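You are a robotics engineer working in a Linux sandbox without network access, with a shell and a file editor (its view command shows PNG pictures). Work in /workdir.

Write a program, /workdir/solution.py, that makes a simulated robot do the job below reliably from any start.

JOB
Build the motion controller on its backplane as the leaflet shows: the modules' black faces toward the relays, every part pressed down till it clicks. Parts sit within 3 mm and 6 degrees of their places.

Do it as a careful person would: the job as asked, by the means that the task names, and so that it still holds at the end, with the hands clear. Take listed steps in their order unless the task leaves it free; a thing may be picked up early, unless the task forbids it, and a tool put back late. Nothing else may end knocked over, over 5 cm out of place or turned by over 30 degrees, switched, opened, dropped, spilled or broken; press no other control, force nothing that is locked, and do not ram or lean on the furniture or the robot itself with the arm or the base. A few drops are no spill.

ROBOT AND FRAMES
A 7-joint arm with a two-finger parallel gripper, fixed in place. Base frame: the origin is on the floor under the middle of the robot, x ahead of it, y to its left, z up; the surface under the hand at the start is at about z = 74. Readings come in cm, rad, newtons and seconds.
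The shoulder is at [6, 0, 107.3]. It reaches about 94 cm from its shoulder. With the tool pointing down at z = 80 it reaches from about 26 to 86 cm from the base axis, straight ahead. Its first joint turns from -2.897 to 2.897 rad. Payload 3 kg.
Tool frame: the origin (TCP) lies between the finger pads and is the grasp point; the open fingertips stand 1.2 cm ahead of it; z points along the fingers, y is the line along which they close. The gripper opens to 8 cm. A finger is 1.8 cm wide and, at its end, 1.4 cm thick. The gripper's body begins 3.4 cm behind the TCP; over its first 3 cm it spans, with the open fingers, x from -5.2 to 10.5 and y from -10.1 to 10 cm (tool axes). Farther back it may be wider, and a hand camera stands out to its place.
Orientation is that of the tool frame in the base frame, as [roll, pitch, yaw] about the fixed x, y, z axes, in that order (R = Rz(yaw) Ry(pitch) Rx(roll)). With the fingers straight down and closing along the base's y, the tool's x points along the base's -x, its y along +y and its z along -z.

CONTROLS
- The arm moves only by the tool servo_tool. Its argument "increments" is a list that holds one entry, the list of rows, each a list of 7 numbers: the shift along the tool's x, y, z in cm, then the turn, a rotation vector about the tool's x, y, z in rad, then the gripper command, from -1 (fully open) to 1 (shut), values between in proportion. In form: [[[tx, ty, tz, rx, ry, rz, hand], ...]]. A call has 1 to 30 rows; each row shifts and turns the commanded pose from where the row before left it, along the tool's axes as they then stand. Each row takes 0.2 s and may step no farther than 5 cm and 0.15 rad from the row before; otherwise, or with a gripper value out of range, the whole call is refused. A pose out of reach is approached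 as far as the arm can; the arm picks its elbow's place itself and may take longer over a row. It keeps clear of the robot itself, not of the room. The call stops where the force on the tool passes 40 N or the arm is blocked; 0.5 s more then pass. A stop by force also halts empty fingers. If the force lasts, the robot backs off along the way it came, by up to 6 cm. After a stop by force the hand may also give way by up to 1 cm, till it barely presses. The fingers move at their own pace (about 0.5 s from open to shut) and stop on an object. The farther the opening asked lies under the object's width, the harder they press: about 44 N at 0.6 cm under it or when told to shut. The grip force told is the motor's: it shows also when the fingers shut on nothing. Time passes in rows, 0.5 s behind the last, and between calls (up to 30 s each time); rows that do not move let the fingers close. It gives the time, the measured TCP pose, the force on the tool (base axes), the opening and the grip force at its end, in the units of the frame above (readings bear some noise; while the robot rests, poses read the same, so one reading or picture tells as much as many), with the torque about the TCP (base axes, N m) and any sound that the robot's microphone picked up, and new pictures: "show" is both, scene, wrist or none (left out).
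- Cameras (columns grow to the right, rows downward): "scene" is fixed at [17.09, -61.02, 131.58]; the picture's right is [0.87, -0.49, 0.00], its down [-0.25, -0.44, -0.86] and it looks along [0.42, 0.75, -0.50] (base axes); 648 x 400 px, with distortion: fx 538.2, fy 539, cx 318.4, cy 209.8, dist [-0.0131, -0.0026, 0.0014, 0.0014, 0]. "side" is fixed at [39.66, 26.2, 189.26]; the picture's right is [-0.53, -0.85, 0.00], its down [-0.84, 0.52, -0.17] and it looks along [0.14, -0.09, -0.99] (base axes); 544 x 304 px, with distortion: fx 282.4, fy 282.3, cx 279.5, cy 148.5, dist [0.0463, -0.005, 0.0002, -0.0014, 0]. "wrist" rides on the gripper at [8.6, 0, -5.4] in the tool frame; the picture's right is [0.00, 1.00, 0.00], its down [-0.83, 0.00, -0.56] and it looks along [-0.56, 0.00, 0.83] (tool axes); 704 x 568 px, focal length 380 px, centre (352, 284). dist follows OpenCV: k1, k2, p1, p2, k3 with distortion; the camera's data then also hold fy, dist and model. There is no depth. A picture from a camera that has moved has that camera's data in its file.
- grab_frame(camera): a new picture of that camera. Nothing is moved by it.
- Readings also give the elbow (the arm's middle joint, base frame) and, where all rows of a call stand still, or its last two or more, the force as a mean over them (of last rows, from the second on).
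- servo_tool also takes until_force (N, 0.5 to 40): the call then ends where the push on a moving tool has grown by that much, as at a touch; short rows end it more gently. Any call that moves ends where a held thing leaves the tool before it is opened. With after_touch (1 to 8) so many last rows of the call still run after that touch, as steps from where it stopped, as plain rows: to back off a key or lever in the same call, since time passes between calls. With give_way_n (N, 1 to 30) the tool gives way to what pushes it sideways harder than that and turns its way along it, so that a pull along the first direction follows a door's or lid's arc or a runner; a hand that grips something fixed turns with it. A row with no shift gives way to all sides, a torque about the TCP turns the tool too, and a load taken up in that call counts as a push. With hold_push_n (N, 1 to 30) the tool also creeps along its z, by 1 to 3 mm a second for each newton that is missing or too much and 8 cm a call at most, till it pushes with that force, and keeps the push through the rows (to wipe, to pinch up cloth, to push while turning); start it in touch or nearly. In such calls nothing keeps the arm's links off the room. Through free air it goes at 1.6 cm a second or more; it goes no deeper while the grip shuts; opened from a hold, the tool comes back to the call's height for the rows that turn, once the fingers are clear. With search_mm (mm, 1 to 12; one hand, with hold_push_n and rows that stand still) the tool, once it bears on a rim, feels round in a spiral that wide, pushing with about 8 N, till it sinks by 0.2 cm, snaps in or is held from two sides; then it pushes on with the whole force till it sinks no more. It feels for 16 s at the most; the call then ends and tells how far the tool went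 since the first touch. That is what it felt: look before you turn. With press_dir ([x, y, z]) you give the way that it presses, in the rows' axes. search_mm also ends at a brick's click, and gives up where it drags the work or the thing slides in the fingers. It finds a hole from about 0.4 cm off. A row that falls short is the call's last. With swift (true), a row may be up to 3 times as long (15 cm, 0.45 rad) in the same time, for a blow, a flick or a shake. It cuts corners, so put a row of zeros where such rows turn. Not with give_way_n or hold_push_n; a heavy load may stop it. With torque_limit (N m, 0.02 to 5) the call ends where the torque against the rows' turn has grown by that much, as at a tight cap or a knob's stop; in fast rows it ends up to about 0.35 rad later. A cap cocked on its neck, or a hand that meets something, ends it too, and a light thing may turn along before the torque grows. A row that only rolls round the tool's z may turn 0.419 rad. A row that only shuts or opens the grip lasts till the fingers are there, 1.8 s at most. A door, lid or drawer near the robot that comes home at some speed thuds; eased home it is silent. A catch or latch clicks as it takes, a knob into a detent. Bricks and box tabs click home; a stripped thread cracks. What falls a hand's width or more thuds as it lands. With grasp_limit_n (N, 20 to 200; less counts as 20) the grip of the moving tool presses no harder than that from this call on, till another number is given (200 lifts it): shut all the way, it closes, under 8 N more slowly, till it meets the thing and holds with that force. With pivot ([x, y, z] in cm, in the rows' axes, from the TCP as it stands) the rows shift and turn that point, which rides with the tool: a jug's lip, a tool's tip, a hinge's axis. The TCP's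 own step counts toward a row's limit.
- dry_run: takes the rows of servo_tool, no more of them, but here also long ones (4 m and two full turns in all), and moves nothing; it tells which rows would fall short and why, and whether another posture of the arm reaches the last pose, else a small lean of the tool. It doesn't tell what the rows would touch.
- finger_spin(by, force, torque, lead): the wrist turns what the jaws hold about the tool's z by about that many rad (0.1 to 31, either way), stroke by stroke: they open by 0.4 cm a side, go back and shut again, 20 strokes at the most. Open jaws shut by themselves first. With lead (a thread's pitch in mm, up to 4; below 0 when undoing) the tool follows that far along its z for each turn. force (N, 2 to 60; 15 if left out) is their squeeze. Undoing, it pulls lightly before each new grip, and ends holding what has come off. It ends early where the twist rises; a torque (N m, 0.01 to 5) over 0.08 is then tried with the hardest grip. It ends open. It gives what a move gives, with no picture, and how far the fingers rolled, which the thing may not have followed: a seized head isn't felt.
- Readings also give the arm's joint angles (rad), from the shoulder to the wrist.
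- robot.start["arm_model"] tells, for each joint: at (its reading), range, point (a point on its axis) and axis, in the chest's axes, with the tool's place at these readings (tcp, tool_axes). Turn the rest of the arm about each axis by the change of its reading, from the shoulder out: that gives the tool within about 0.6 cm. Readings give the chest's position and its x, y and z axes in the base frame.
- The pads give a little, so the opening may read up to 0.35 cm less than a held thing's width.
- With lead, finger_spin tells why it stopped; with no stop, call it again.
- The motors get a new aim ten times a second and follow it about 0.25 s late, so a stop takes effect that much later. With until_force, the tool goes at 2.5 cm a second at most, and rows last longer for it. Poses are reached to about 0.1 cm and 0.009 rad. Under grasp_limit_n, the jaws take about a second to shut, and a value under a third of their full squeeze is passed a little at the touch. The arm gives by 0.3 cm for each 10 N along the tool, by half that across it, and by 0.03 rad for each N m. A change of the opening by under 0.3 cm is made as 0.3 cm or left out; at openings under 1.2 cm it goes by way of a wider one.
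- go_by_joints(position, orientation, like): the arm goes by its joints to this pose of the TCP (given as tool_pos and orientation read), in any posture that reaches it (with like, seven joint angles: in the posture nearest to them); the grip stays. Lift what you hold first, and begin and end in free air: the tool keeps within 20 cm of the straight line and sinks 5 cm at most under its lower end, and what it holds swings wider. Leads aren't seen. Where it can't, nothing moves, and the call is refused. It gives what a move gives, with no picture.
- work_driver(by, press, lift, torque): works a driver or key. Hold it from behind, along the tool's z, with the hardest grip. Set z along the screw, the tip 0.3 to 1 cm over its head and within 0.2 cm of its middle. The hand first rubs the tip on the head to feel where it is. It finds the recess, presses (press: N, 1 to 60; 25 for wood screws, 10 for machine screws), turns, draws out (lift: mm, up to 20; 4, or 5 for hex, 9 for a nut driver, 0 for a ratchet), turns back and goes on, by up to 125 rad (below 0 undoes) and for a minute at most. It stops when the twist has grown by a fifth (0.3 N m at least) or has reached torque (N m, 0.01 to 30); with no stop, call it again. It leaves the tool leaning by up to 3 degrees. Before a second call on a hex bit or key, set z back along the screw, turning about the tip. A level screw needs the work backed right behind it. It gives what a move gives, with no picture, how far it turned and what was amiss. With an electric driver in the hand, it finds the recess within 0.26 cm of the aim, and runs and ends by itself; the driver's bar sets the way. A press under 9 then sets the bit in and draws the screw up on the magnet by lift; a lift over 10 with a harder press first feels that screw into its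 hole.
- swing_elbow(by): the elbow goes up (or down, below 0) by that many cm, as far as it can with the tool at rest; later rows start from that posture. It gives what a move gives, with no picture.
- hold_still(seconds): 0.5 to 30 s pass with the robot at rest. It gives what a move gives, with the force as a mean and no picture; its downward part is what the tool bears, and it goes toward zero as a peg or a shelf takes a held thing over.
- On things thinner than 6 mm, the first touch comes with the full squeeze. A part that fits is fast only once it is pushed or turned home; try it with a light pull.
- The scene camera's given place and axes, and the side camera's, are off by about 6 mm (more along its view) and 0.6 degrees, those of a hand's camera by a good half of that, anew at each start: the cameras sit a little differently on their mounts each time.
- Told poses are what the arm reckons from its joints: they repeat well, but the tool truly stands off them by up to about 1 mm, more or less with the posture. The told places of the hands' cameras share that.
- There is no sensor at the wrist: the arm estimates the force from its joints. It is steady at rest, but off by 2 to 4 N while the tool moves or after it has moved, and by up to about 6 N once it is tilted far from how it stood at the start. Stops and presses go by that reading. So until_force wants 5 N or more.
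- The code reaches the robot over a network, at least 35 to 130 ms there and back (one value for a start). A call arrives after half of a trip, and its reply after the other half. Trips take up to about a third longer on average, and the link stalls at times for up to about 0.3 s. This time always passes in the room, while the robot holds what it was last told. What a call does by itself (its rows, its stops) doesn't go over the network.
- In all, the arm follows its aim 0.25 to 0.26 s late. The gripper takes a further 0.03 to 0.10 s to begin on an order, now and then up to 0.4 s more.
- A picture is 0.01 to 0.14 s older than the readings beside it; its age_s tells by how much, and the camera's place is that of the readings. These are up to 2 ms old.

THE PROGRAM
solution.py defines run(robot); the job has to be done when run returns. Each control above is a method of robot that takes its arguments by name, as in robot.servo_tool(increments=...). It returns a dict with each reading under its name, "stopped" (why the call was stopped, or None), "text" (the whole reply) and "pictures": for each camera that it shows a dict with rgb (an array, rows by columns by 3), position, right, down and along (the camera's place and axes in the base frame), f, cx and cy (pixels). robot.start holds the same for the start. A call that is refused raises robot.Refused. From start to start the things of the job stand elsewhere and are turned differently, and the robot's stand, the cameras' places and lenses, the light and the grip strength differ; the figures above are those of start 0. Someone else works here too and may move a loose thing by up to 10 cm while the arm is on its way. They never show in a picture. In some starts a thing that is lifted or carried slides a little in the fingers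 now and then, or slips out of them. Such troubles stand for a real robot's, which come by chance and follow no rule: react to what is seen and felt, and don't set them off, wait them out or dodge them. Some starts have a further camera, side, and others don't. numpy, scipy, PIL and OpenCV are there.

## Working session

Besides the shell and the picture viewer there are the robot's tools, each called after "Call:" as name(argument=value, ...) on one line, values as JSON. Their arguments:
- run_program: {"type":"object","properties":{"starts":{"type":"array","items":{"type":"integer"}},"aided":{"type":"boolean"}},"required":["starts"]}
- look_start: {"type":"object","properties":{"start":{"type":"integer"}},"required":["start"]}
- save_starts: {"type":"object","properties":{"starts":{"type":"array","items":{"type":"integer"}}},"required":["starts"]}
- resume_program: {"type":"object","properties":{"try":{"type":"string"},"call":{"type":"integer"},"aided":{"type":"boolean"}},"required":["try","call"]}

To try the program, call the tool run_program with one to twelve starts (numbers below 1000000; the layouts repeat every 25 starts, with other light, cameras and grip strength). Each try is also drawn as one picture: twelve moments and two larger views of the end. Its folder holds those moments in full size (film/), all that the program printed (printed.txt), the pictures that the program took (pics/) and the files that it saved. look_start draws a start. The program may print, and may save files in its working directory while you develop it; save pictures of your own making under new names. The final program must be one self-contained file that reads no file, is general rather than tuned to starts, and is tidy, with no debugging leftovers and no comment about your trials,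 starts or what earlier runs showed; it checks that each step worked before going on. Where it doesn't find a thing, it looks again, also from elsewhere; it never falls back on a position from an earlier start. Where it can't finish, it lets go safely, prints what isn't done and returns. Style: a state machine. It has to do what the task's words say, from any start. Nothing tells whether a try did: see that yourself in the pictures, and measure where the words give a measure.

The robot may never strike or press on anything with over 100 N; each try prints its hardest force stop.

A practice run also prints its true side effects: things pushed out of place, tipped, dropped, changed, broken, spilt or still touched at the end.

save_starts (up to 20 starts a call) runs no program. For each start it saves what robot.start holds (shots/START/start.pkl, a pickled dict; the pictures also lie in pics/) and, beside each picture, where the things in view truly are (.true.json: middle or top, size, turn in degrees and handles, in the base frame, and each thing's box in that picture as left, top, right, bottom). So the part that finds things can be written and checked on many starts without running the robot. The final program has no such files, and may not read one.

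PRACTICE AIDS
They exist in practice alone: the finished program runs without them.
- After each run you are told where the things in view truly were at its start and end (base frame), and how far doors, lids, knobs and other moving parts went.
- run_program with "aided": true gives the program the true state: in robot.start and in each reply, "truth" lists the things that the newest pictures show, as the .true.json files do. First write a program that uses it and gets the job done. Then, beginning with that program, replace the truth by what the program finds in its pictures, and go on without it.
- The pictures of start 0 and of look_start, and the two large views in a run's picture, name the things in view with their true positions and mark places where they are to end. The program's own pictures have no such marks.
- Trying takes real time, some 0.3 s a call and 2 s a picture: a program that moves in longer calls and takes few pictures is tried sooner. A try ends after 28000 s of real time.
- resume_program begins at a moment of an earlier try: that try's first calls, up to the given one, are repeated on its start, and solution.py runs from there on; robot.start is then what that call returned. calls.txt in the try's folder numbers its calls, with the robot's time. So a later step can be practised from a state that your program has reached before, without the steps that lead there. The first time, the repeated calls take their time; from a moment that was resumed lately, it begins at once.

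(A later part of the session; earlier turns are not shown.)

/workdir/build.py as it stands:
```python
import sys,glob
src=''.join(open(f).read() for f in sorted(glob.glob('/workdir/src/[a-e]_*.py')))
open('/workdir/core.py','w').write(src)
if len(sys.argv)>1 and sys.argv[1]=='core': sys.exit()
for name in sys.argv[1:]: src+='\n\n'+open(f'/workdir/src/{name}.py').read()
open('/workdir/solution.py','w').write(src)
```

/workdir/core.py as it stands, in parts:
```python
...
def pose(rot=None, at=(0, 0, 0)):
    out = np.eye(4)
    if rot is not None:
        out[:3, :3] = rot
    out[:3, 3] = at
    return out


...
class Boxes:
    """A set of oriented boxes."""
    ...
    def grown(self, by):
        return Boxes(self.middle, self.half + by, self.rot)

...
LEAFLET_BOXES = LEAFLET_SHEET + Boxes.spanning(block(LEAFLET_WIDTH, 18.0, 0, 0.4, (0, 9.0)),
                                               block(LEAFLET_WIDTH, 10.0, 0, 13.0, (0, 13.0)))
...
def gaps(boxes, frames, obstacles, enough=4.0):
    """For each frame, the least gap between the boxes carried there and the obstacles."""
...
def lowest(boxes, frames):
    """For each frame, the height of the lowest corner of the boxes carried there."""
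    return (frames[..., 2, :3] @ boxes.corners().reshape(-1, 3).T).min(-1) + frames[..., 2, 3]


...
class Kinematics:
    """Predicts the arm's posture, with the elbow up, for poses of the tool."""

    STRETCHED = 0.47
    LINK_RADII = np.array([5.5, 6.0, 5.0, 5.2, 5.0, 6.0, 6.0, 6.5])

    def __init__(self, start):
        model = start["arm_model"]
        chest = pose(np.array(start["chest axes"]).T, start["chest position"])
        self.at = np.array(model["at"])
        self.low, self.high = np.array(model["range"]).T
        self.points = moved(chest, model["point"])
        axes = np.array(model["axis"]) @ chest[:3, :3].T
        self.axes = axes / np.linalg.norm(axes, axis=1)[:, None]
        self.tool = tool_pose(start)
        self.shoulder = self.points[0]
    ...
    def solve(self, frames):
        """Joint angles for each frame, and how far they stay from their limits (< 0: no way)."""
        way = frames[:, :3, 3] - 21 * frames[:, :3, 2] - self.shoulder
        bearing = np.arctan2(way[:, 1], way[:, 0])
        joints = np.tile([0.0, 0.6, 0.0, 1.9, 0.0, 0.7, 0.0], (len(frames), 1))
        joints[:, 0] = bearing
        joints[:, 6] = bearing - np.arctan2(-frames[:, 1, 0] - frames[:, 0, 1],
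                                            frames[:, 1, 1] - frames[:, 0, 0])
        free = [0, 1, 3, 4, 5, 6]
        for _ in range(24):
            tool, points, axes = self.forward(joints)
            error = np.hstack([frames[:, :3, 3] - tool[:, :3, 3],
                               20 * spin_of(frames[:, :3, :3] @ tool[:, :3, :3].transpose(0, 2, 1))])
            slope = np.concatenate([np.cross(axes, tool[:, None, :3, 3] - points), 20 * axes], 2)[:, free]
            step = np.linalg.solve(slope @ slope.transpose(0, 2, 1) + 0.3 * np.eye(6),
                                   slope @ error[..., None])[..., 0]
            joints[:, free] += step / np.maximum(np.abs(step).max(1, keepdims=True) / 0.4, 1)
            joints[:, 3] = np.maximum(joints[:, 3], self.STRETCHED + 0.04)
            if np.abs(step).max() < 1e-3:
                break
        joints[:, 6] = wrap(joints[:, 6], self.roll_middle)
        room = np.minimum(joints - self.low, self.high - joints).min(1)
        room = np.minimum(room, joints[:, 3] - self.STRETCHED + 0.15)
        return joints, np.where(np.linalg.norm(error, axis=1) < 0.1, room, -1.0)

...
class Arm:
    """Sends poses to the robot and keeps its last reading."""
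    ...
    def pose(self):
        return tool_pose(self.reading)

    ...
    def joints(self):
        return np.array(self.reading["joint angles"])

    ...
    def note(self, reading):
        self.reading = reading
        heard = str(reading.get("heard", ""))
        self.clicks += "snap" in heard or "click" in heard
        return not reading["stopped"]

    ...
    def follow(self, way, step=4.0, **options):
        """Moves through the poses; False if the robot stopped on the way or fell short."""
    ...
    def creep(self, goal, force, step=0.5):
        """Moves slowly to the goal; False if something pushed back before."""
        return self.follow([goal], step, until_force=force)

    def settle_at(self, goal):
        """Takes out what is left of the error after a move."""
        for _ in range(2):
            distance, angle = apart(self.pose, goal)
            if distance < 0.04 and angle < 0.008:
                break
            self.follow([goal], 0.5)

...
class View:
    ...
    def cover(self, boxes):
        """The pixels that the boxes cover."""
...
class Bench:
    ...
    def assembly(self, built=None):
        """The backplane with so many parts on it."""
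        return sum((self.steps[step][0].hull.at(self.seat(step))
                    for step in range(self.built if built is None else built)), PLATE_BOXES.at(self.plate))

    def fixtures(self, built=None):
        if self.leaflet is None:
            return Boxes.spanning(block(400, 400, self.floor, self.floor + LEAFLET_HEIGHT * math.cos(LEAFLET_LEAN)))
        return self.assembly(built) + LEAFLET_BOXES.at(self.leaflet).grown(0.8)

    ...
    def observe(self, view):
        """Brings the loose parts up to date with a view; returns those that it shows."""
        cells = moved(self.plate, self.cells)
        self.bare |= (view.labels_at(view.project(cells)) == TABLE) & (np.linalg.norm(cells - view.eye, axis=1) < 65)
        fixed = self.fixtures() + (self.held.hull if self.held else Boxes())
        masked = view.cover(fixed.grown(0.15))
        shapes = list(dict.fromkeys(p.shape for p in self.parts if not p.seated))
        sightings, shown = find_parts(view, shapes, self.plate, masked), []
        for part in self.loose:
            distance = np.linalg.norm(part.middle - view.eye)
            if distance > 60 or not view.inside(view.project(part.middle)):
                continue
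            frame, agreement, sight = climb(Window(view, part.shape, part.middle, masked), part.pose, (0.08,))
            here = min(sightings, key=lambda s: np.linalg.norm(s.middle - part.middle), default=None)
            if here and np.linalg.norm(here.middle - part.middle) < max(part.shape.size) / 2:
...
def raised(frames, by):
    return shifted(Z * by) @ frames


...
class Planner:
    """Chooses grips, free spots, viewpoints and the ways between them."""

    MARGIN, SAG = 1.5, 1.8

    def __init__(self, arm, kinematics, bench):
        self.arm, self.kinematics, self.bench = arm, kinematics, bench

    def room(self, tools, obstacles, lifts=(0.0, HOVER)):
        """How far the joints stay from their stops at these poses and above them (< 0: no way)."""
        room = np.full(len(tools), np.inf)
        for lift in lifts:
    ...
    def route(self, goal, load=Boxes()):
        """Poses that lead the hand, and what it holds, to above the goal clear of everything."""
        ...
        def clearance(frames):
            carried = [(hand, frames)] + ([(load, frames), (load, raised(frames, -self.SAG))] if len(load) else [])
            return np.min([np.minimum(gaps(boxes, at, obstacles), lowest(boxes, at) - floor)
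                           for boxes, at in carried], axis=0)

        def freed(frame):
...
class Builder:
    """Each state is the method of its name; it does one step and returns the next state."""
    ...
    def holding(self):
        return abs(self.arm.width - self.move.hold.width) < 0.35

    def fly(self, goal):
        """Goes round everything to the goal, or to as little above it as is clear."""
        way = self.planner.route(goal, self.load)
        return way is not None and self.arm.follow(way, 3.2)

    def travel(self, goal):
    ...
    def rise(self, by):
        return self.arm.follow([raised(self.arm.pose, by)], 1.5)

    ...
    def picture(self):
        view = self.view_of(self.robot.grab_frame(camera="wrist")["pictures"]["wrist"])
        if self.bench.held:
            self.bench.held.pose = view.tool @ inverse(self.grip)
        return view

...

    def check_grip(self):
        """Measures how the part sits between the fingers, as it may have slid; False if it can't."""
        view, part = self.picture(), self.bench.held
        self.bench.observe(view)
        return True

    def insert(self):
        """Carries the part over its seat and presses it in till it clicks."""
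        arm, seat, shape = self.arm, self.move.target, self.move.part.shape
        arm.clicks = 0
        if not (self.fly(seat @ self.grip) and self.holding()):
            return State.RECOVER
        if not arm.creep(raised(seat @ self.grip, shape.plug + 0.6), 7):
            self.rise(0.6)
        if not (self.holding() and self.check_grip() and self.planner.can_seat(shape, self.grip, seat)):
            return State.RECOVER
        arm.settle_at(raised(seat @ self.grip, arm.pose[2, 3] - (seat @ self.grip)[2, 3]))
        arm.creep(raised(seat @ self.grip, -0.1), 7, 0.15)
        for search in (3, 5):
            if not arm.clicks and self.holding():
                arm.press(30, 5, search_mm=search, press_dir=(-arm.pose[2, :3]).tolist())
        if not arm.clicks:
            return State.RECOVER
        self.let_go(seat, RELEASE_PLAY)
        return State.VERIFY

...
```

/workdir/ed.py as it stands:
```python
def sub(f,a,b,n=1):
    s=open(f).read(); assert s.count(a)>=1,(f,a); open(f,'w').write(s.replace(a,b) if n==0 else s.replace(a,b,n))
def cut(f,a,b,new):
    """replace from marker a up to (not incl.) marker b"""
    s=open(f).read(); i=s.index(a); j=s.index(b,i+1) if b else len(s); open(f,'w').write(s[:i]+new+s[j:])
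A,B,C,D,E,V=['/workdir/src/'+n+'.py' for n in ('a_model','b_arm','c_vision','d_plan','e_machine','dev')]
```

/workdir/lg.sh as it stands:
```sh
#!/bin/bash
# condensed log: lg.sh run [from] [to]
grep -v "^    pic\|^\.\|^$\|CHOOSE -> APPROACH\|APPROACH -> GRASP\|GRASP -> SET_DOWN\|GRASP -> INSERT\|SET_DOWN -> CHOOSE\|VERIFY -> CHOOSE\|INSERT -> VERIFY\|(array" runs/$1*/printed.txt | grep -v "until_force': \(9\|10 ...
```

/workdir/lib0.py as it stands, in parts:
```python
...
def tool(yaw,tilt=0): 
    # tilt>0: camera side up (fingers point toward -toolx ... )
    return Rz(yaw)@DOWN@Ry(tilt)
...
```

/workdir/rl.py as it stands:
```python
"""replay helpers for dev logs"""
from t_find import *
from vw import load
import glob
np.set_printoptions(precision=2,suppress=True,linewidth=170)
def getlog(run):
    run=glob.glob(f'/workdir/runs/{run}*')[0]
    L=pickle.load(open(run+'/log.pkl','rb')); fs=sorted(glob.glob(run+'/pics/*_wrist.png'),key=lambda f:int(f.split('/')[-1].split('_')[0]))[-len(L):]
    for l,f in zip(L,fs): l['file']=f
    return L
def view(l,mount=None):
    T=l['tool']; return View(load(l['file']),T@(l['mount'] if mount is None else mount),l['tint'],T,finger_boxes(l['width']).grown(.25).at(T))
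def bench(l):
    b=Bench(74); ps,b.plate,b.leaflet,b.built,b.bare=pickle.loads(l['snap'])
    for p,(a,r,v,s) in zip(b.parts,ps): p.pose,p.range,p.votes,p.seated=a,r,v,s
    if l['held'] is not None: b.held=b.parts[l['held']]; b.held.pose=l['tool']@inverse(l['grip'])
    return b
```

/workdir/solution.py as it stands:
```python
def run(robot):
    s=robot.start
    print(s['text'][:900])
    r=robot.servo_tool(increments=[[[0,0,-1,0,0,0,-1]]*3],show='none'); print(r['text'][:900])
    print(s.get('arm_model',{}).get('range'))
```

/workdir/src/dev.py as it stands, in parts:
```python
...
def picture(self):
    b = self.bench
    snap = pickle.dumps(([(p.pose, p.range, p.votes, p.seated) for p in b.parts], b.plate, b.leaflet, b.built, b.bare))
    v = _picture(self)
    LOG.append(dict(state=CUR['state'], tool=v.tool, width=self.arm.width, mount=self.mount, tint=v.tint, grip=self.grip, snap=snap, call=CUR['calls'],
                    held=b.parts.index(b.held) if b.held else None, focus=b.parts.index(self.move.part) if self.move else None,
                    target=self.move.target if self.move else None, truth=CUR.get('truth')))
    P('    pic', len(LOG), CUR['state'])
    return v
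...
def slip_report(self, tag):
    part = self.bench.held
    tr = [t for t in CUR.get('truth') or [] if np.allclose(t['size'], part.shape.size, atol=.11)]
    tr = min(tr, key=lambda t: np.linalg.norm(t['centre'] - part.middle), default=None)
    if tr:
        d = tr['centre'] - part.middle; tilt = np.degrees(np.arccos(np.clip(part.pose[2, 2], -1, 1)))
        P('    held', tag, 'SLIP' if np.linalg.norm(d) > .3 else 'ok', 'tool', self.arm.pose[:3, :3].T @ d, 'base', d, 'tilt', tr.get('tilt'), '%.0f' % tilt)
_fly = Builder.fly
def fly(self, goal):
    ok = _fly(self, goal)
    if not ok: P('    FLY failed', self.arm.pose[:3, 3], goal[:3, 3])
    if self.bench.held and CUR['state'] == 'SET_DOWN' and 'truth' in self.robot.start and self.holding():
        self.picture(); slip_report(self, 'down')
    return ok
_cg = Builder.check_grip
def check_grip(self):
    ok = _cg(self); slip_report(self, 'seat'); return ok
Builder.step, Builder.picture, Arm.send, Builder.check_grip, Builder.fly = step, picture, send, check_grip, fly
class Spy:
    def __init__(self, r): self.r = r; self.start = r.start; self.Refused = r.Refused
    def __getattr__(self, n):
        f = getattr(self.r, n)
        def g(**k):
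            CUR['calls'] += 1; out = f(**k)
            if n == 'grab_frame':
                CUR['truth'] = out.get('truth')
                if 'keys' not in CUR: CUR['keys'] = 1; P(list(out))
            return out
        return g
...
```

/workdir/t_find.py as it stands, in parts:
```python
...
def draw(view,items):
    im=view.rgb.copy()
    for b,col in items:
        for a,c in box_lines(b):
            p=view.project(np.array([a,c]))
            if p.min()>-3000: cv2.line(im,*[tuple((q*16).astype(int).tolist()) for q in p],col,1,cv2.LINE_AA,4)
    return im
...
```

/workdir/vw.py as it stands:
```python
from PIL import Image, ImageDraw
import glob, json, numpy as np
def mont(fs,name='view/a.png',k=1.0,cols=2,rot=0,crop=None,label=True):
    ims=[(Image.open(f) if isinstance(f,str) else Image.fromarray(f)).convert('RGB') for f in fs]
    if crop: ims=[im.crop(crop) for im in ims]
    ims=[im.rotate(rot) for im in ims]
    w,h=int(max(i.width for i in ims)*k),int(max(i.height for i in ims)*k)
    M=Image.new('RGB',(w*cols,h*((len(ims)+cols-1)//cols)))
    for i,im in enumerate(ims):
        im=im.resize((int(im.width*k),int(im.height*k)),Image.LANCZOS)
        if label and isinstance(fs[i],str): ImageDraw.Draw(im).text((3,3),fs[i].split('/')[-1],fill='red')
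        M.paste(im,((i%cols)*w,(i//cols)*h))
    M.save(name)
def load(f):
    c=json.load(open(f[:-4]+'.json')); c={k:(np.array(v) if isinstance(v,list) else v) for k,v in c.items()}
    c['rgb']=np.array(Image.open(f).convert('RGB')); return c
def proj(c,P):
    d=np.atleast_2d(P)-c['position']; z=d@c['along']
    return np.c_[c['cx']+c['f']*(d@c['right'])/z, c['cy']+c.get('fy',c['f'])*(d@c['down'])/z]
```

Call:
resume_program(try="010_start27", call=19)

```text
start 27: the program ran to its end; ended at 40 s after 1 calls; force stops 0; side effects: none; picture: runs/011_start27/film.png
truly, at the start (base frame, cm): supply module middle [70.4, 0.8, 75.9], turned 165.0 degrees; processor module middle [49.9, 42.4, 76.2], turned 81.0 degrees; input module middle [56.2, 52.4, 75.2], turned 41.0 degrees; output module middle [62.8, -14.1, 75.2], turned -13.0 degrees; safety module middle [34.3, 8.6, 75.2], turned 153.0 degrees; axis module middle [35.3, -4.6, 75.5], turned -151.0 degrees; terminal block middle [72.0, 18.9, 74.7], turned -167.0 degrees; memory block middle [63.8, 51.6, 74.7], turned -39.0 degrees; terminal block middle [43.1, 13.8, 74.7], turned -158.0 degrees; terminal block middle [44.3, 22.7, 74.7], turned 151.0 degrees; terminal block middle [58.2, -5.9, 74.7], turned 36.0 degrees; terminal block middle [37.0, -19.3, 74.7], turned 126.0 degrees; plug-in relay middle [31.5, 24.5, 75.1], turned 162.0 degrees; plug-in relay middle [67.0, 29.5, 75.1], turned -97.0 degrees; plug-in relay middle [59.0, 31.9, 75.1], turned -164.0 degrees; fuse carrier middle [43.7, -3.7, 74.7], turned 161.0 degrees
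truly, at the end (base frame, cm): supply module middle [70.4, 0.8, 75.9], turned 165.0 degrees; processor module middle [49.9, 42.4, 76.2], turned 81.0 degrees; input module middle [56.2, 52.4, 75.2], turned 41.0 degrees; output module middle [62.8, -14.1, 75.2], turned -13.0 degrees; safety module middle [34.3, 8.6, 75.2], turned 153.0 degrees; axis module middle [35.3, -4.6, 75.5], turned -151.0 degrees; terminal block middle [72.0, 18.9, 74.7], turned -167.0 degrees; memory block middle [63.8, 51.6, 74.7], turned -39.0 degrees; terminal block middle [43.1, 13.8, 74.7], turned -158.0 degrees; terminal block middle [44.3, 22.7, 74.7], turned 151.0 degrees; terminal block middle [58.2, -5.9, 74.7], turned 36.0 degrees; terminal block middle [37.0, -19.3, 74.7], turned 126.0 degrees; plug-in relay middle [31.5, 24.5, 75.1], turned 162.0 degrees; plug-in relay middle [67.0, 29.5, 75.1], turned -97.0 degrees; plug-in relay middle [59.0, 31.9, 75.1], turned -164.0 degrees; fuse carrier middle [43.7, -3.7, 74.7], turned 161.0 degrees
time: 38.9
tool_pos: [52.29, 12.11, 86.31]
orientation: [-3.086, 0.148, -2.554]
wrist_force: [-0.9, -1.1, 0.5]
ft_torque: [-0.05, -0.04, 0.03]
width: 8.0
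finger_force: 0.1
joint angles: [0.003, 0.492, 0.346, 1.962, 2.82, -0.574, -3.171]
elbow: [27.81, 2.9, 131.49]
out of reach, approached as far as the arm can: row 8 (row 8: joint 5, 6 at its end (1 is at the shoulder); short by 0.3 cm and 0.035 rad)
joints allow a turn about the tool's z of: [5.236, -0.524]
chest position: [-0.01, 0.01, 107.3]
chest axes: [[1.0, 0.0, 0.0], [0.0, 1.0, 0.0], [0.0, 0.0, 1.0]]
time: 39.9
tool_pos: [52.04, 12.01, 87.2]
orientation: [-3.082, 0.157, -2.553]
wrist_force: [-0.1, -1.2, -1.2]
ft_torque: [0.03, -0.14, -0.03]
width: 8.0
finger_force: 0.1
joint angles: [-0.01, 0.464, 0.356, 1.981, 2.826, -0.574, -3.173]
elbow: [27.09, 2.71, 132.1]
out of reach, approached as far as the arm can: row 2 (row 2: joint 5, 6 at its end (1 is at the shoulder); short by 1.1 cm and 0.017 rad)
joints allow a turn about the tool's z of: [5.236, -0.524]
chest position: [-0.01, 0.01, 107.3]
chest axes: [[1.0, 0.0, 0.0], [0.0, 1.0, 0.0], [0.0, 0.0, 1.0]]
[[-2.86234, 2.86234], [-1.72788, 1.72788], [-2.86234, 2.86234], [0.10472, 3.03687], [-2.86234, 2.86234], [-0.57596, 3.12414], [-3.64774, 2.07694]]
```

```bash
cd /workdir && python3 - <<'EOF'
from rl import *
ims=[]
L=getlog('010_start25'); S=[l for l in L if l['state']=='SEARCH']
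ims+=[view(l).rgb for l in S[-24:-22]]
L=getlog('010_start29'); S=[l for l in L if l['state']=='SEARCH' and l['call']>42]
for l in S[:2]:
    v=view(l); b=bench(l); ims.append(draw(v,[(LEAFLET_BOXES.at(b.leaflet),(255,0,0))]))
print([t for t in S[0]['truth'] if 'relay' in t['name']])
mont(ims,cols=2)
EOF
```

```text
[{'name': 'plug-in relay', 'centre': [38.1, 40.2, 75.1], 'size': [2.2, 2.8, 4.1], 'yaw': -171.0, 'tilt': 90, 'foot_top_z': [74.0, 76.2]}, {'name': 'plug-in relay', 'centre': [73.3, 26.4, 75.4], 'size': [2.2, 2.8, 4.1], 'yaw': 8.0, 'tilt': 90, 'foot_top_z': [74.0, 76.8]}, {'name': 'plug-in relay', 'centre': [38.9, 52.8, 75.1], 'size': [2.2, 2.8, 4.1], 'yaw': -61.0, 'tilt': 90, 'foot_top_z': [74.0, 76.2]}]
```

View /workdir/view/a.png

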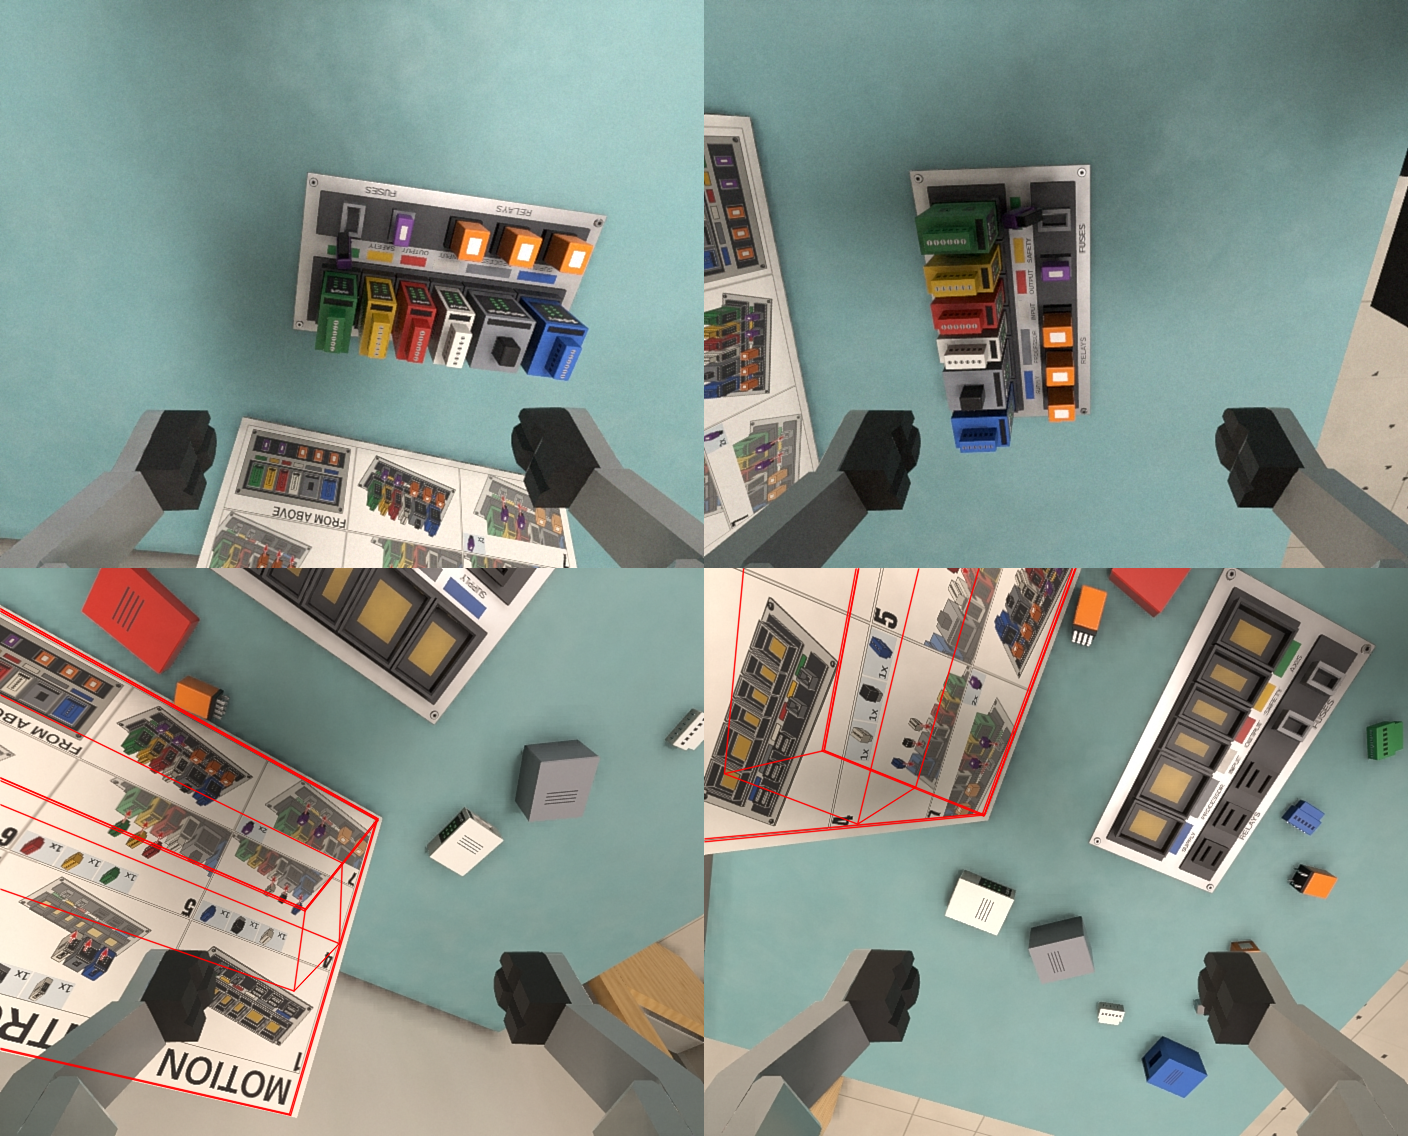

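```bash
cd /workdir
python3 - <<'EOF'
from ed import *
sub(B,'''        room = np.minimum(room, joints[:, 3] - self.STRETCHED + 0.15)
''','''        room = np.min([room, joints[:, 3] - self.STRETCHED + 0.15, joints[:, 5] - self.WRIST_BEND,
                       self.WRIST_SWING - np.abs(joints[:, 4])], axis=0)
''')
sub(B,'''    """Predicts the arm's posture, with the elbow up, for poses of the tool."""

    STRETCHED = 0.47
''','''    """Predicts the arm's posture, with the elbow up, for poses of the tool.

    The wrist is kept bent and not swung far: through the straight posture it would flip over.
    """

    STRETCHED, WRIST_BEND, WRIST_SWING = 0.47, 0.15, 1.9
''')
# tighter masks
sub(D,'''        fixed = self.fixtures() + (self.held.hull if self.held else Boxes())
        masked = view.cover(fixed.grown(0.15))
''','''        fixed = self.assembly() + LEAFLET_BOXES.at(self.leaflet).grown(0.2)
        masked = view.cover((fixed + self.held.hull if self.held else fixed).grown(0.15))
''')
# lower carry
sub(D,"MARGIN, SAG = 1.5, 1.8","MARGIN, LOAD_MARGIN, SAG = 1.5, 1.0, 1.0")
sub(D,'''            carried = [(hand, frames)] + ([(load, frames), (load, raised(frames, -self.SAG))] if len(load) else [])
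            return np.min([np.minimum(gaps(boxes, at, obstacles), lowest(boxes, at) - floor)
                           for boxes, at in carried], axis=0)
''','''            carried = [(hand, frames, 0.0)] + [(load, raised(frames, -sag), self.MARGIN - self.LOAD_MARGIN)
                                               for sag in (0.0, self.SAG) if len(load)]
            return np.min([np.minimum(gaps(boxes, at, obstacles), lowest(boxes, at) - floor) + bonus
                           for boxes, at, bonus in carried], axis=0)
''')
sub(E,'''        way = self.planner.route(goal, self.load)
        return way is not None and self.arm.follow(way, 3.2)
''','''        if abs(self.arm.joints[4]) > 2.2:
            self.unwind()
        way = self.planner.route(goal, self.load)
        return way is not None and self.arm.follow(way, 3.2)

    def unwind(self):
        """Turns a flipped wrist back, high above the table."""
        for _ in range(12):
            if self.arm.pose[2, 3] < self.bench.floor + 28:
                self.rise(5.0)
        start = self.robot.start
        self.arm.note(self.robot.go_by_joints(position=start["tool_pos"], orientation=start["orientation"],
                                              like=start["joint angles"]))
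''')
cut(E,"    def check_grip","    def insert","")
cut(E,"        if not arm.creep(raised(seat @ self.grip, shape.plug + 0.6), 7):","        for search in (3, 5)",'''        goal = seat @ self.grip
        if arm.creep(raised(goal, shape.plug + 0.6), 7):
            arm.settle_at(raised(goal, shape.plug + 0.6))
        arm.creep(raised(goal, -0.1), 7, 0.2)
''')
cut(V,"_fly = Builder.fly","class Spy",'''_fly = Builder.fly
def fly(self, goal):
    ok = _fly(self, goal)
    if not ok: P('    FLY failed', self.arm.pose[:3, 3], goal[:3, 3], self.arm.joints, [l[:150] for l in self.arm.reading['text'].split('\\n') if 'out of reach' in l])
    if self.bench.held and 'truth' in self.robot.start and self.holding():
        self.picture(); slip_report(self, CUR['state'])
    return ok
Builder.step, Builder.picture, Arm.send, Builder.fly = step, picture, send, fly
''')
sub(V,"    if tr:\n","    if tr and np.linalg.norm(tr['centre'] - part.middle) < 5:\n")
sub(V,"call=CUR['calls'],","call=CUR['calls'], joints=self.arm.joints,")
EOF
python3 build.py dev; sed -i 's/"^    pic\\|/"^    pic\\|held .* ok tool\\|/' lg.sh; cat > sm.sh <<'EOF'
#!/bin/bash
# summary of anomalies: sm.sh run
for d in runs/$1*; do echo "== $d $(tail -1 $d/printed.txt) moves $(grep -c MOVE $d/printed.txt)"; grep "SLIP\|FLY failed\|-> RECOVER\|-> SEARCH\|Error\|left the tool\|Not done\|passed 40\|None$" $d/printed.txt | sed "s/  */ /g; s/; the commanded.*//" | cut -c1-${W:-190} | head -${2:-8}; done
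EOF
chmod +x sm.sh; ./sm.sh 010_start32; ./sm.sh 010_start25
```

```text
== runs/010_start32 RESULT built 17  sim 1334 real 615 moves 51
 FLY failed [ 60.71 -27.9 88.15] [ 54.35 -21.6 86.81]
[7] t=598 c=284 CHOOSE -> SEARCH (0.0s)
[7] t=607 c=288 CHOOSE -> SEARCH (0.0s)
 c440 {} [71.62, 0.8, 81.61] F [1.2, -1.0, 0.9] w 0.0 stopped in row 15: the held thing left the tool
 FLY failed [71.62 0.8 81.61] [64.3 17.02 75.66]
[11] t=910 c=440 SET_DOWN -> RECOVER (0.0s)
[11] t=912 c=442 CHOOSE -> SEARCH (0.0s)
 FLY failed [48.77 5.08 86.13] [41.65 13.31 81.19]
== runs/010_start25 RESULT built 16 not found: fuse carrier sim 1361 real 622 moves 53
 FLY failed [60.21 12.22 87.83] [55.38 14.37 86.55]
[0] t=61 c=25 CHOOSE -> SEARCH (0.0s)
 c134 {} [40.58, 52.32, 81.82] F [-0.1, 3.7, 0.5] w 0.0 stopped in row 14: the held thing left the tool
 FLY failed [40.58 52.32 81.82] [40.54 52.46 77.78]
[2] t=287 c=134 SET_DOWN -> RECOVER (0.0s)
[2] t=289 c=136 CHOOSE -> SEARCH (0.0s)
 c146 {} [37.31, 45.46, 82.48] F [0.1, 3.0, -0.2] w 0.0 stopped in row 5: the held thing left the tool
 FLY failed [37.31 45.46 82.48] [37.12 45.17 77.78]
```

Call:
run_program(starts=[27,28,29,31,33,34,35,36,37,38], aided=true)

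```text
start 27: the program ran to its end; ended at 783 s after 392 calls; force stops 0; side effects: none; picture: runs/012_start27/film.png
truly, at the start (base frame, cm): supply module middle [70.4, 0.8, 75.9], turned 165.0 degrees; processor module middle [49.9, 42.4, 76.2], turned 81.0 degrees; input module middle [56.2, 52.4, 75.2], turned 41.0 degrees; output module middle [62.8, -14.1, 75.2], turned -13.0 degrees; safety module middle [34.3, 8.6, 75.2], turned 153.0 degrees; axis module middle [35.3, -4.6, 75.5], turned -151.0 degrees; terminal block middle [72.0, 18.9, 74.7], turned -167.0 degrees; memory block middle [63.8, 51.6, 74.7], turned -39.0 degrees; terminal block middle [43.1, 13.8, 74.7], turned -158.0 degrees; terminal block middle [44.3, 22.7, 74.7], turned 151.0 degrees; terminal block middle [58.2, -5.9, 74.7], turned 36.0 degrees; terminal block middle [37.0, -19.3, 74.7], turned 126.0 degrees; plug-in relay middle [31.5, 24.5, 75.1], turned 162.0 degrees; plug-in relay middle [67.0, 29.5, 75.1], turned -97.0 degrees; plug-in relay middle [59.0, 31.9, 75.1], turned -164.0 degrees; fuse carrier middle [43.7, -3.7, 74.7], turned 161.0 degrees
truly, at the end (base frame, cm): supply module middle [58.7, 21.8, 78.2], turned -89.0 degrees; processor module middle [58.7, 16.7, 78.2], turned -90.0 degrees; input module middle [58.7, 12.3, 78.2], turned -90.0 degrees; output module middle [58.7, 8.9, 78.2], turned -90.0 degrees; safety module middle [58.7, 5.5, 78.2], turned -90.0 degrees; axis module middle [58.7, 1.8, 78.2], turned -91.0 degrees; terminal block middle [63.7, -14.0, 74.7], turned 120.0 degrees; memory block middle [63.8, 51.6, 74.7], turned -39.0 degrees; terminal block middle [43.1, 13.8, 74.7], turned -158.0 degrees; terminal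 block middle [44.3, 22.7, 74.7], turned 151.0 degrees; terminal block middle [58.2, -5.9, 74.7], turned 36.0 degrees; terminal block middle [37.0, -19.3, 74.7], turned 126.0 degrees; plug-in relay middle [31.5, 24.5, 75.1], turned 162.0 degrees; plug-in relay middle [67.0, 29.5, 75.1], turned -97.0 degrees; plug-in relay middle [59.0, 31.9, 75.1], turned -164.0 degrees; fuse carrier middle [43.7, -3.7, 74.7], turned 161.0 degrees
.............................................................................................................................................................................................................................................................................................................................................................................................................................................................................................................................................................................................................................................................................................................................................................................................................................................................................................................................................................................................................................................................................................................................................................................................................................................................................................................................................................................................................................................................................................................................................................................................................................................................................................................................................................................................................................................................................................................................................................................................................................................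................................................................................................................................................................................................................................................................................................................................................................................................................................................................................
RESULT built 6 the blue terminal block did not go in sim 783 real 431

start 28: the program ran to its end; ended at 1364 s after 718 calls; force stops 0; side effects: none; picture: runs/012_start28/film.png
truly, at the start (base frame, cm): supply module middle [67.8, 41.0, 75.9], turned -80.0 degrees; processor module middle [49.0, 47.0, 76.2], turned 90.0 degrees; input module middle [28.3, 31.4, 75.2], turned 28.0 degrees; output module middle [68.7, -15.6, 75.2], turned -172.0 degrees; safety module middle [34.6, 8.0, 75.2], turned 175.0 degrees; axis module middle [48.9, -13.1, 75.5], turned 174.0 degrees; terminal block middle [38.8, 18.2, 74.7], turned -5.0 degrees; memory block middle [66.3, 22.0, 74.7], turned -86.0 degrees; terminal block middle [42.5, 51.6, 74.7], turned 171.0 degrees; terminal block middle [74.3, -2.8, 74.7], turned -17.0 degrees; terminal block middle [64.1, 2.6, 74.7], turned -100.0 degrees; terminal block middle [61.2, -6.2, 74.7], turned -53.0 degrees; plug-in relay middle [37.7, 39.0, 75.1], turned -41.0 degrees; plug-in relay middle [40.5, 65.5, 75.1], turned -126.0 degrees; plug-in relay middle [59.4, 53.8, 75.1], turned 23.0 degrees; fuse carrier middle [81.5, 3.2, 74.7], turned -171.0 degrees
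truly, at the end (base frame, cm): supply module middle [58.7, 31.8, 78.2], turned -90.0 degrees; processor module middle [58.7, 26.7, 78.2], turned -90.0 degrees; input module middle [58.7, 22.3, 78.2], turned -90.0 degrees; output module middle [58.7, 18.9, 78.2], turned -90.0 degrees; safety module middle [58.7, 15.5, 78.2], turned -90.0 degrees; axis module middle [58.7, 11.8, 78.2], turned -89.0 degrees; terminal block middle [58.7, 31.8, 82.0], turned -90.0 degrees; memory block middle [58.7, 26.7, 82.0], turned -90.0 degrees; terminal block middle [58.7, 22.3, 82.0], turned -90.0 degrees; terminal block middle [58.7, 18.9, 82.0], turned -90.0 degrees; terminal block middle [58.7, 15.5, 82.0], turned -90.0 degrees; terminal block middle [58.7, 11.8, 82.0], turned -89.0 degrees; plug-in relay middle [50.7, 32.0, 77.0], turned -91.0 degrees; plug-in relay middle [50.7, 27.3, 77.0], turned -91.0 degrees; plug-in relay middle [50.7, 22.8, 77.0], turned -90.0 degrees; fuse carrier middle [50.7, 12.2, 76.4], turned -90.0 degrees
..........................................................................................................................................................................................................................................................................................................................................................................................................................................................................................................................................................................................................................................................................................................................................................................................................................................................................................................................................................................................................................................................................................................................................................................................................................................................................................................................................................................................................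......................................................................................................................................................................................................................................................................................................................................................................................................................................................................................................................................................................................................................................................................................................................................................................................................................................................................................................................................................................................................................................................................................................................................................
RESULT built 17  sim 1364 real 744

start 29: the program ran to its end; ended at 1495 s after 800 calls; force stops 0; side effects: none; picture: runs/012_start29/film.png
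truly, at the start (base frame, cm): supply module middle [38.1, 72.6, 75.9], turned 173.0 degrees; processor module middle [61.3, 59.9, 76.2], turned -141.0 degrees; input module middle [72.7, 58.3, 75.2], turned -2.0 degrees; output module middle [69.6, 19.9, 75.2], turned 78.0 degrees; safety module middle [65.5, 3.3, 75.2], turned 17.0 degrees; axis module middle [55.6, -3.2, 75.5], turned 26.0 degrees; terminal block middle [43.3, 34.1, 74.7], turned -96.0 degrees; memory block middle [38.8, 61.8, 74.7], turned 24.0 degrees; terminal block middle [50.3, 68.3, 74.7], turned 103.0 degrees; terminal block middle [54.7, 6.1, 74.7], turned -100.0 degrees; terminal block middle [47.1, 8.0, 74.7], turned 111.0 degrees; terminal block middle [40.8, 24.0, 74.7], turned -137.0 degrees; plug-in relay middle [38.1, 40.2, 75.1], turned -171.0 degrees; plug-in relay middle [70.2, 40.8, 75.1], turned 65.0 degrees; plug-in relay middle [38.9, 52.8, 75.1], turned -61.0 degrees; fuse carrier middle [63.7, 12.3, 74.7], turned 159.0 degrees
truly, at the end (base frame, cm): supply module middle [58.7, 41.8, 78.2], turned -90.0 degrees; processor module middle [58.7, 36.7, 78.2], turned -90.0 degrees; input module middle [58.7, 32.3, 78.2], turned -90.0 degrees; output module middle [58.7, 28.9, 78.2], turned -90.0 degrees; safety module middle [58.7, 25.5, 78.2], turned -90.0 degrees; axis module middle [58.7, 21.8, 78.2], turned -90.0 degrees; terminal block middle [58.7, 41.8, 82.0], turned -90.0 degrees; memory block middle [58.7, 36.7, 82.0], turned -90.0 degrees; terminal block middle [58.7, 32.3, 82.0], turned -90.0 degrees; terminal block middle [58.7, 28.9, 82.0], turned -90.0 degrees; terminal block middle [58.7, 25.5, 82.0], turned -90.0 degrees; terminal block middle [58.7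, 21.8, 82.0], turned -91.0 degrees; plug-in relay middle [50.7, 32.8, 77.0], turned -91.0 degrees; plug-in relay middle [50.7, 42.0, 77.0], turned -89.0 degrees; plug-in relay middle [50.7, 37.4, 77.0], turned 91.0 degrees; fuse carrier middle [50.7, 22.2, 76.4], turned -90.0 degrees
..................................................................................................................................................................................................................................................................................................................................................................................................................................................................................................................................................................................................................................................................................................................................................................................................................................................................................................................................................................................................................................................................................................................................................................................................................................................................................................................................................................................................................................................................................................................................................................................................................................................................................................................................................................................................................................................................................................................................................................................................................................................................................................................................................................................................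..............................................................................................................................................................................................................................................................................................................................................................
RESULT built 17  sim 1494 real 823

start 31: the program ran to its end; ended at 1147 s after 592 calls; force stops 2, the hardest at 40 N; side effects: none; picture: runs/012_start31/film.png
truly, at the start (base frame, cm): supply module middle [1.6, 64.8, 75.9], turned 110.0 degrees; processor module middle [31.9, 73.7, 76.2], turned 31.0 degrees; input module middle [-10.7, 52.9, 75.2], turned -43.0 degrees; output module middle [39.5, 46.1, 75.2], turned 168.0 degrees; safety module middle [67.0, 48.8, 75.2], turned 42.0 degrees; axis module middle [55.0, 38.5, 75.5], turned 79.0 degrees; terminal block middle [6.5, 44.2, 74.7], turned -126.0 degrees; memory block middle [-13.1, 60.2, 74.7], turned -97.0 degrees; terminal block middle [0.3, 47.6, 74.7], turned 151.0 degrees; terminal block middle [37.4, 32.0, 74.7], turned 113.0 degrees; terminal block middle [44.8, 39.6, 74.7], turned 89.0 degrees; terminal block middle [48.5, 75.6, 74.7], turned -134.0 degrees; plug-in relay middle [4.9, 55.2, 75.1], turned 147.0 degrees; plug-in relay middle [30.0, 40.4, 75.1], turned -116.0 degrees; plug-in relay middle [27.2, 47.8, 75.1], turned 125.0 degrees; fuse carrier middle [18.2, 42.0, 74.7], turned 178.0 degrees
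truly, at the end (base frame, cm): supply module middle [18.2, 63.7, 78.2], turned 0.0 degrees; processor module middle [23.3, 63.7, 78.2], turned 0.0 degrees; input module middle [27.7, 63.7, 78.2], turned 0.0 degrees; output module middle [31.1, 63.7, 78.2], turned 0.0 degrees; safety module middle [34.5, 63.7, 78.2], turned 0.0 degrees; axis module middle [38.2, 63.7, 78.2], turned 0.0 degrees; terminal block middle [18.2, 63.7, 82.0], turned 0.0 degrees; memory block middle [23.3, 63.7, 82.0], turned 0.0 degrees; terminal block middle [27.7, 63.7, 82.0], turned 0.0 degrees; terminal block middle [31.1, 63.7, 82.0], turned 0.0 degrees; terminal block middle [34.5, 63.7, 82.0], turned -1.0 degrees; terminal block middle [38.2, 63.7, 82.0], turned 0.0 degrees; plug-in relay middle [18.0, 55.8, 77.0], turned -1.0 degrees; plug-in relay middle [27.2, 55.8, 77.0], turned 180.0 degrees; plug-in relay middle [22.6, 55.7, 77.0], turned -179.0 degrees; fuse carrier middle [33.2, 55.7, 76.4], turned -179.0 degrees
................................................................................................................................................................................................................................................................................................................................................................................................................................................................................................................................................................................................................................................................................................................................................................................................................................................................................................................................................................................................................................................................................................................................................................................................................................................................................................................................................................................................................................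................................................................................................................................................................................................................................................................................................................................................................................................................................................................................................................................................................................................................................................................................................................................................................................................................................................................................................................................................................................................................................................................................................................................
RESULT built 17  sim 1147 real 627

start 33: the program ran to its end; ended at 1520 s after 771 calls; force stops 0; side effects: none; picture: runs/012_start33/film.png
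truly, at the start (base frame, cm): supply module middle [34.9, -19.1, 75.9], turned 170.0 degrees; processor module middle [68.7, -18.6, 76.2], turned 76.0 degrees; input module middle [70.7, 12.7, 75.2], turned 143.0 degrees; output module middle [62.5, -43.7, 75.2], turned 83.0 degrees; safety module middle [55.9, -57.8, 75.2], turned -102.0 degrees; axis module middle [46.9, -44.3, 75.5], turned -6.0 degrees; terminal block middle [69.9, -8.6, 74.7], turned 104.0 degrees; memory block middle [53.4, 0.3, 74.7], turned 104.0 degrees; terminal block middle [48.4, 14.6, 74.7], turned -67.0 degrees; terminal block middle [44.3, -51.3, 74.7], turned 121.0 degrees; terminal block middle [70.8, -26.4, 74.7], turned 160.0 degrees; terminal block middle [71.8, -35.9, 74.7], turned -128.0 degrees; plug-in relay middle [57.4, 10.3, 75.1], turned -147.0 degrees; plug-in relay middle [32.5, 11.6, 75.1], turned -117.0 degrees; plug-in relay middle [73.2, -2.9, 75.1], turned 71.0 degrees; fuse carrier middle [67.9, -60.2, 74.7], turned -19.0 degrees
truly, at the end (base frame, cm): supply module middle [58.7, -13.2, 78.2], turned -90.0 degrees; processor module middle [58.7, -18.3, 78.2], turned -90.0 degrees; input module middle [58.7, -22.7, 78.2], turned -90.0 degrees; output module middle [58.7, -26.1, 78.2], turned -90.0 degrees; safety module middle [58.7, -29.5, 78.2], turned -90.0 degrees; axis module middle [58.7, -33.2, 78.2], turned -91.0 degrees; terminal block middle [58.7, -13.2, 82.0], turned -91.0 degrees; memory block middle [58.7, -18.3, 82.0], turned -90.0 degrees; terminal block middle [58.7, -22.7, 82.0], turned -90.0 degrees; terminal block middle [58.7, -26.1, 82.0], turned -90.0 degrees; terminal block middle [58.7, -29.5, 82.0], turned -90.0 degrees; terminal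 block middle [58.7, -33.2, 82.0], turned -90.0 degrees; plug-in relay middle [50.7, -17.6, 77.0], turned -90.0 degrees; plug-in relay middle [50.7, -22.2, 77.0], turned -90.0 degrees; plug-in relay middle [50.7, -13.0, 77.0], turned -89.0 degrees; fuse carrier middle [50.7, -28.2, 76.4], turned -90.0 degrees
.........................................................................................................................................................................................................................................................................................................................................................................................................................................................................................................................................................................................................................................................................................................................................................................................................................................................................................................................................................................................................................................................................................................................................................................................................................................................................................................................................................................................................................................................................................................................................................................................................................................................................................................................................................................................................................................................................................................................................................................................................................................................................................................................................................................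.......................................................................................................................................................................................................................................................................................................................................................................................
RESULT built 17  sim 1520 real 810

start 34: the program ran to its end; ended at 1295 s after 693 calls; force stops 0; side effects: none; picture: runs/012_start34/film.png
truly, at the start (base frame, cm): supply module middle [69.8, -33.3, 75.9], turned 165.0 degrees; processor module middle [68.4, -15.0, 76.2], turned 119.0 degrees; input module middle [51.8, 16.6, 75.2], turned -170.0 degrees; output module middle [33.9, -44.5, 75.2], turned 173.0 degrees; safety module middle [43.2, -14.4, 75.2], turned 78.0 degrees; axis module middle [53.0, -57.9, 75.5], turned -129.0 degrees; terminal block middle [67.9, 27.3, 74.7], turned 178.0 degrees; memory block middle [35.5, 12.0, 74.7], turned -95.0 degrees; terminal block middle [37.7, 0.3, 74.7], turned -39.0 degrees; terminal block middle [73.9, -40.8, 74.7], turned -25.0 degrees; terminal block middle [41.4, -39.4, 74.7], turned -52.0 degrees; terminal block middle [69.1, -55.0, 74.7], turned 153.0 degrees; plug-in relay middle [59.6, 4.4, 75.1], turned 77.0 degrees; plug-in relay middle [33.5, -15.5, 75.1], turned 180.0 degrees; plug-in relay middle [65.1, 14.0, 75.1], turned -126.0 degrees; fuse carrier middle [57.0, -40.4, 74.7], turned 48.0 degrees
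truly, at the end (base frame, cm): supply module middle [58.7, -8.2, 78.2], turned -90.0 degrees; processor module middle [58.7, -13.3, 78.2], turned -90.0 degrees; input module middle [58.7, -17.7, 78.2], turned -90.0 degrees; output module middle [58.7, -21.1, 78.2], turned -90.0 degrees; safety module middle [58.7, -24.5, 78.2], turned -90.0 degrees; axis module middle [58.7, -28.2, 78.2], turned -90.0 degrees; terminal block middle [58.7, -8.2, 82.0], turned -90.0 degrees; memory block middle [58.7, -13.3, 82.0], turned 91.0 degrees; terminal block middle [58.7, -17.7, 82.0], turned 90.0 degrees; terminal block middle [58.7, -21.1, 82.0], turned -90.0 degrees; terminal block middle [58.7, -24.5, 82.0], turned -90.0 degrees; terminal block middle [58.7, -28.2, 82.0], turned -90.0 degrees; plug-in relay middle [50.7, -8.0, 77.0], turned -90.0 degrees; plug-in relay middle [50.7, -17.2, 77.0], turned -90.0 degrees; plug-in relay middle [50.7, -12.6, 77.0], turned -89.0 degrees; fuse carrier middle [50.7, -27.8, 76.4], turned -90.0 degrees
...............................................................................................................................................................................................................................................................................................................................................................................................................................................................................................................................................................................................................................................................................................................................................................................................................................................................................................................................................................................................................................................................................................................................................................................................................................................................................................................................................................................................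.................................................................................................................................................................................................................................................................................................................................................................................................................................................................................................................................................................................................................................................................................................................................................................................................................................................................................................................................................................................................................................................................................................................................................................
RESULT built 17  sim 1295 real 708

start 35: the program ran to its end; ended at 1257 s after 655 calls; force stops 1, the hardest at 40 N; side effects: none; picture: runs/012_start35/film.png
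truly, at the start (base frame, cm): supply module middle [65.4, -12.2, 75.9], turned -76.0 degrees; processor module middle [59.3, 3.1, 76.2], turned 90.0 degrees; input module middle [68.9, -3.1, 75.2], turned -4.0 degrees; output module middle [36.7, -66.0, 75.2], turned 86.0 degrees; safety module middle [40.0, -32.4, 75.2], turned 60.0 degrees; axis module middle [62.6, -64.8, 75.5], turned -108.0 degrees; terminal block middle [42.9, -8.5, 74.7], turned -24.0 degrees; memory block middle [70.6, -26.7, 74.7], turned 98.0 degrees; terminal block middle [50.9, -9.9, 74.7], turned -166.0 degrees; terminal block middle [69.7, -31.5, 74.7], turned -102.0 degrees; terminal block middle [51.2, -60.1, 74.7], turned -116.0 degrees; terminal block middle [68.6, -46.8, 74.7], turned -166.0 degrees; plug-in relay middle [33.9, -10.2, 75.1], turned 19.0 degrees; plug-in relay middle [52.1, 9.7, 75.1], turned -49.0 degrees; plug-in relay middle [40.0, -19.9, 75.1], turned -159.0 degrees; fuse carrier middle [54.6, -71.2, 74.7], turned 156.0 degrees
truly, at the end (base frame, cm): supply module middle [58.7, -23.2, 78.2], turned -90.0 degrees; processor module middle [58.7, -28.3, 78.2], turned -90.0 degrees; input module middle [58.7, -32.7, 78.2], turned -90.0 degrees; output module middle [58.7, -36.1, 78.2], turned -90.0 degrees; safety module middle [58.7, -39.5, 78.2], turned -90.0 degrees; axis module middle [58.7, -43.2, 78.2], turned -90.0 degrees; terminal block middle [58.7, -23.2, 82.0], turned -90.0 degrees; memory block middle [58.7, -28.3, 82.0], turned -90.0 degrees; terminal block middle [58.7, -32.7, 82.0], turned -90.0 degrees; terminal block middle [58.7, -36.1, 82.0], turned -90.0 degrees; terminal block middle [58.7, -39.5, 82.0], turned -90.0 degrees; terminal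 block middle [58.7, -43.2, 82.0], turned -90.0 degrees; plug-in relay middle [50.7, -23.0, 77.0], turned -90.0 degrees; plug-in relay middle [50.7, -27.6, 77.0], turned 90.0 degrees; plug-in relay middle [50.7, -32.2, 77.0], turned -90.0 degrees; fuse carrier middle [54.6, -71.2, 74.7], turned 156.0 degrees
..........................................................................................................................................................................................................................................................................................................................................................................................................................................................................................................................................................................................................................................................................................................................................................................................................................................................................................................................................................................................................................................................................................................................................................................................................................................................................................................................................................................................................................................................................................................................................................................................................................................................................................................................................................................................................................................................................................................................................................................................................................................................................................................................................................................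...............................................................................................................................................................................................................................................................................................................................................................
RESULT built 15 not found: fuse carrier sim 1257 real 671

start 36: the program ran to its end; ended at 929 s after 434 calls; force stops 0; side effects: none; picture: runs/012_start36/film.png
truly, at the start (base frame, cm): supply module middle [38.8, 20.0, 75.9], turned -133.0 degrees; processor module middle [77.4, 35.9, 76.2], turned -29.0 degrees; input module middle [55.9, 52.0, 75.2], turned -141.0 degrees; output module middle [45.4, -20.7, 75.2], turned 101.0 degrees; safety module middle [51.8, -10.8, 75.2], turned 108.0 degrees; axis module middle [57.5, -19.4, 75.5], turned -7.0 degrees; terminal block middle [67.0, -5.0, 74.7], turned -175.0 degrees; memory block middle [67.8, 29.0, 74.7], turned -157.0 degrees; terminal block middle [64.7, 57.7, 74.7], turned 45.0 degrees; terminal block middle [58.9, -8.2, 74.7], turned -152.0 degrees; terminal block middle [68.4, 12.8, 74.7], turned 172.0 degrees; terminal block middle [40.3, 7.6, 74.7], turned 37.0 degrees; plug-in relay middle [50.0, 41.7, 75.1], turned -174.0 degrees; plug-in relay middle [65.1, 37.1, 75.1], turned -79.0 degrees; plug-in relay middle [67.0, 21.8, 75.1], turned -118.0 degrees; fuse carrier middle [42.7, -11.4, 74.7], turned -124.0 degrees
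truly, at the end (base frame, cm): supply module middle [58.7, 21.8, 78.2], turned -91.0 degrees; processor module middle [58.7, 16.7, 78.2], turned -90.0 degrees; input module middle [58.7, 12.3, 78.2], turned -90.0 degrees; output module middle [58.7, 8.9, 78.2], turned -90.0 degrees; safety module middle [58.7, 5.5, 78.2], turned -90.0 degrees; axis module middle [58.7, 1.8, 78.2], turned -90.0 degrees; terminal block middle [58.7, 21.8, 82.0], turned 89.0 degrees; memory block middle [43.6, 52.0, 75.4], turned -20.0 degrees; terminal block middle [64.7, 57.7, 74.7], turned 45.0 degrees; terminal block middle [58.9, -8.2, 74.7], turned -152.0 degrees; terminal block middle [68.4, 12.8, 74.7], turned 172.0 degrees; terminal block middle [40.3, 7.6, 74.7], turned 37.0 degrees; plug-in relay middle [50.0, 41.7, 75.1], turned -174.0 degrees; plug-in relay middle [65.1, 37.1, 75.1], turned -79.0 degrees; plug-in relay middle [71.9, 18.3, 75.1], turned -100.0 degrees; fuse carrier middle [42.7, -11.4, 74.7], turned -124.0 degrees
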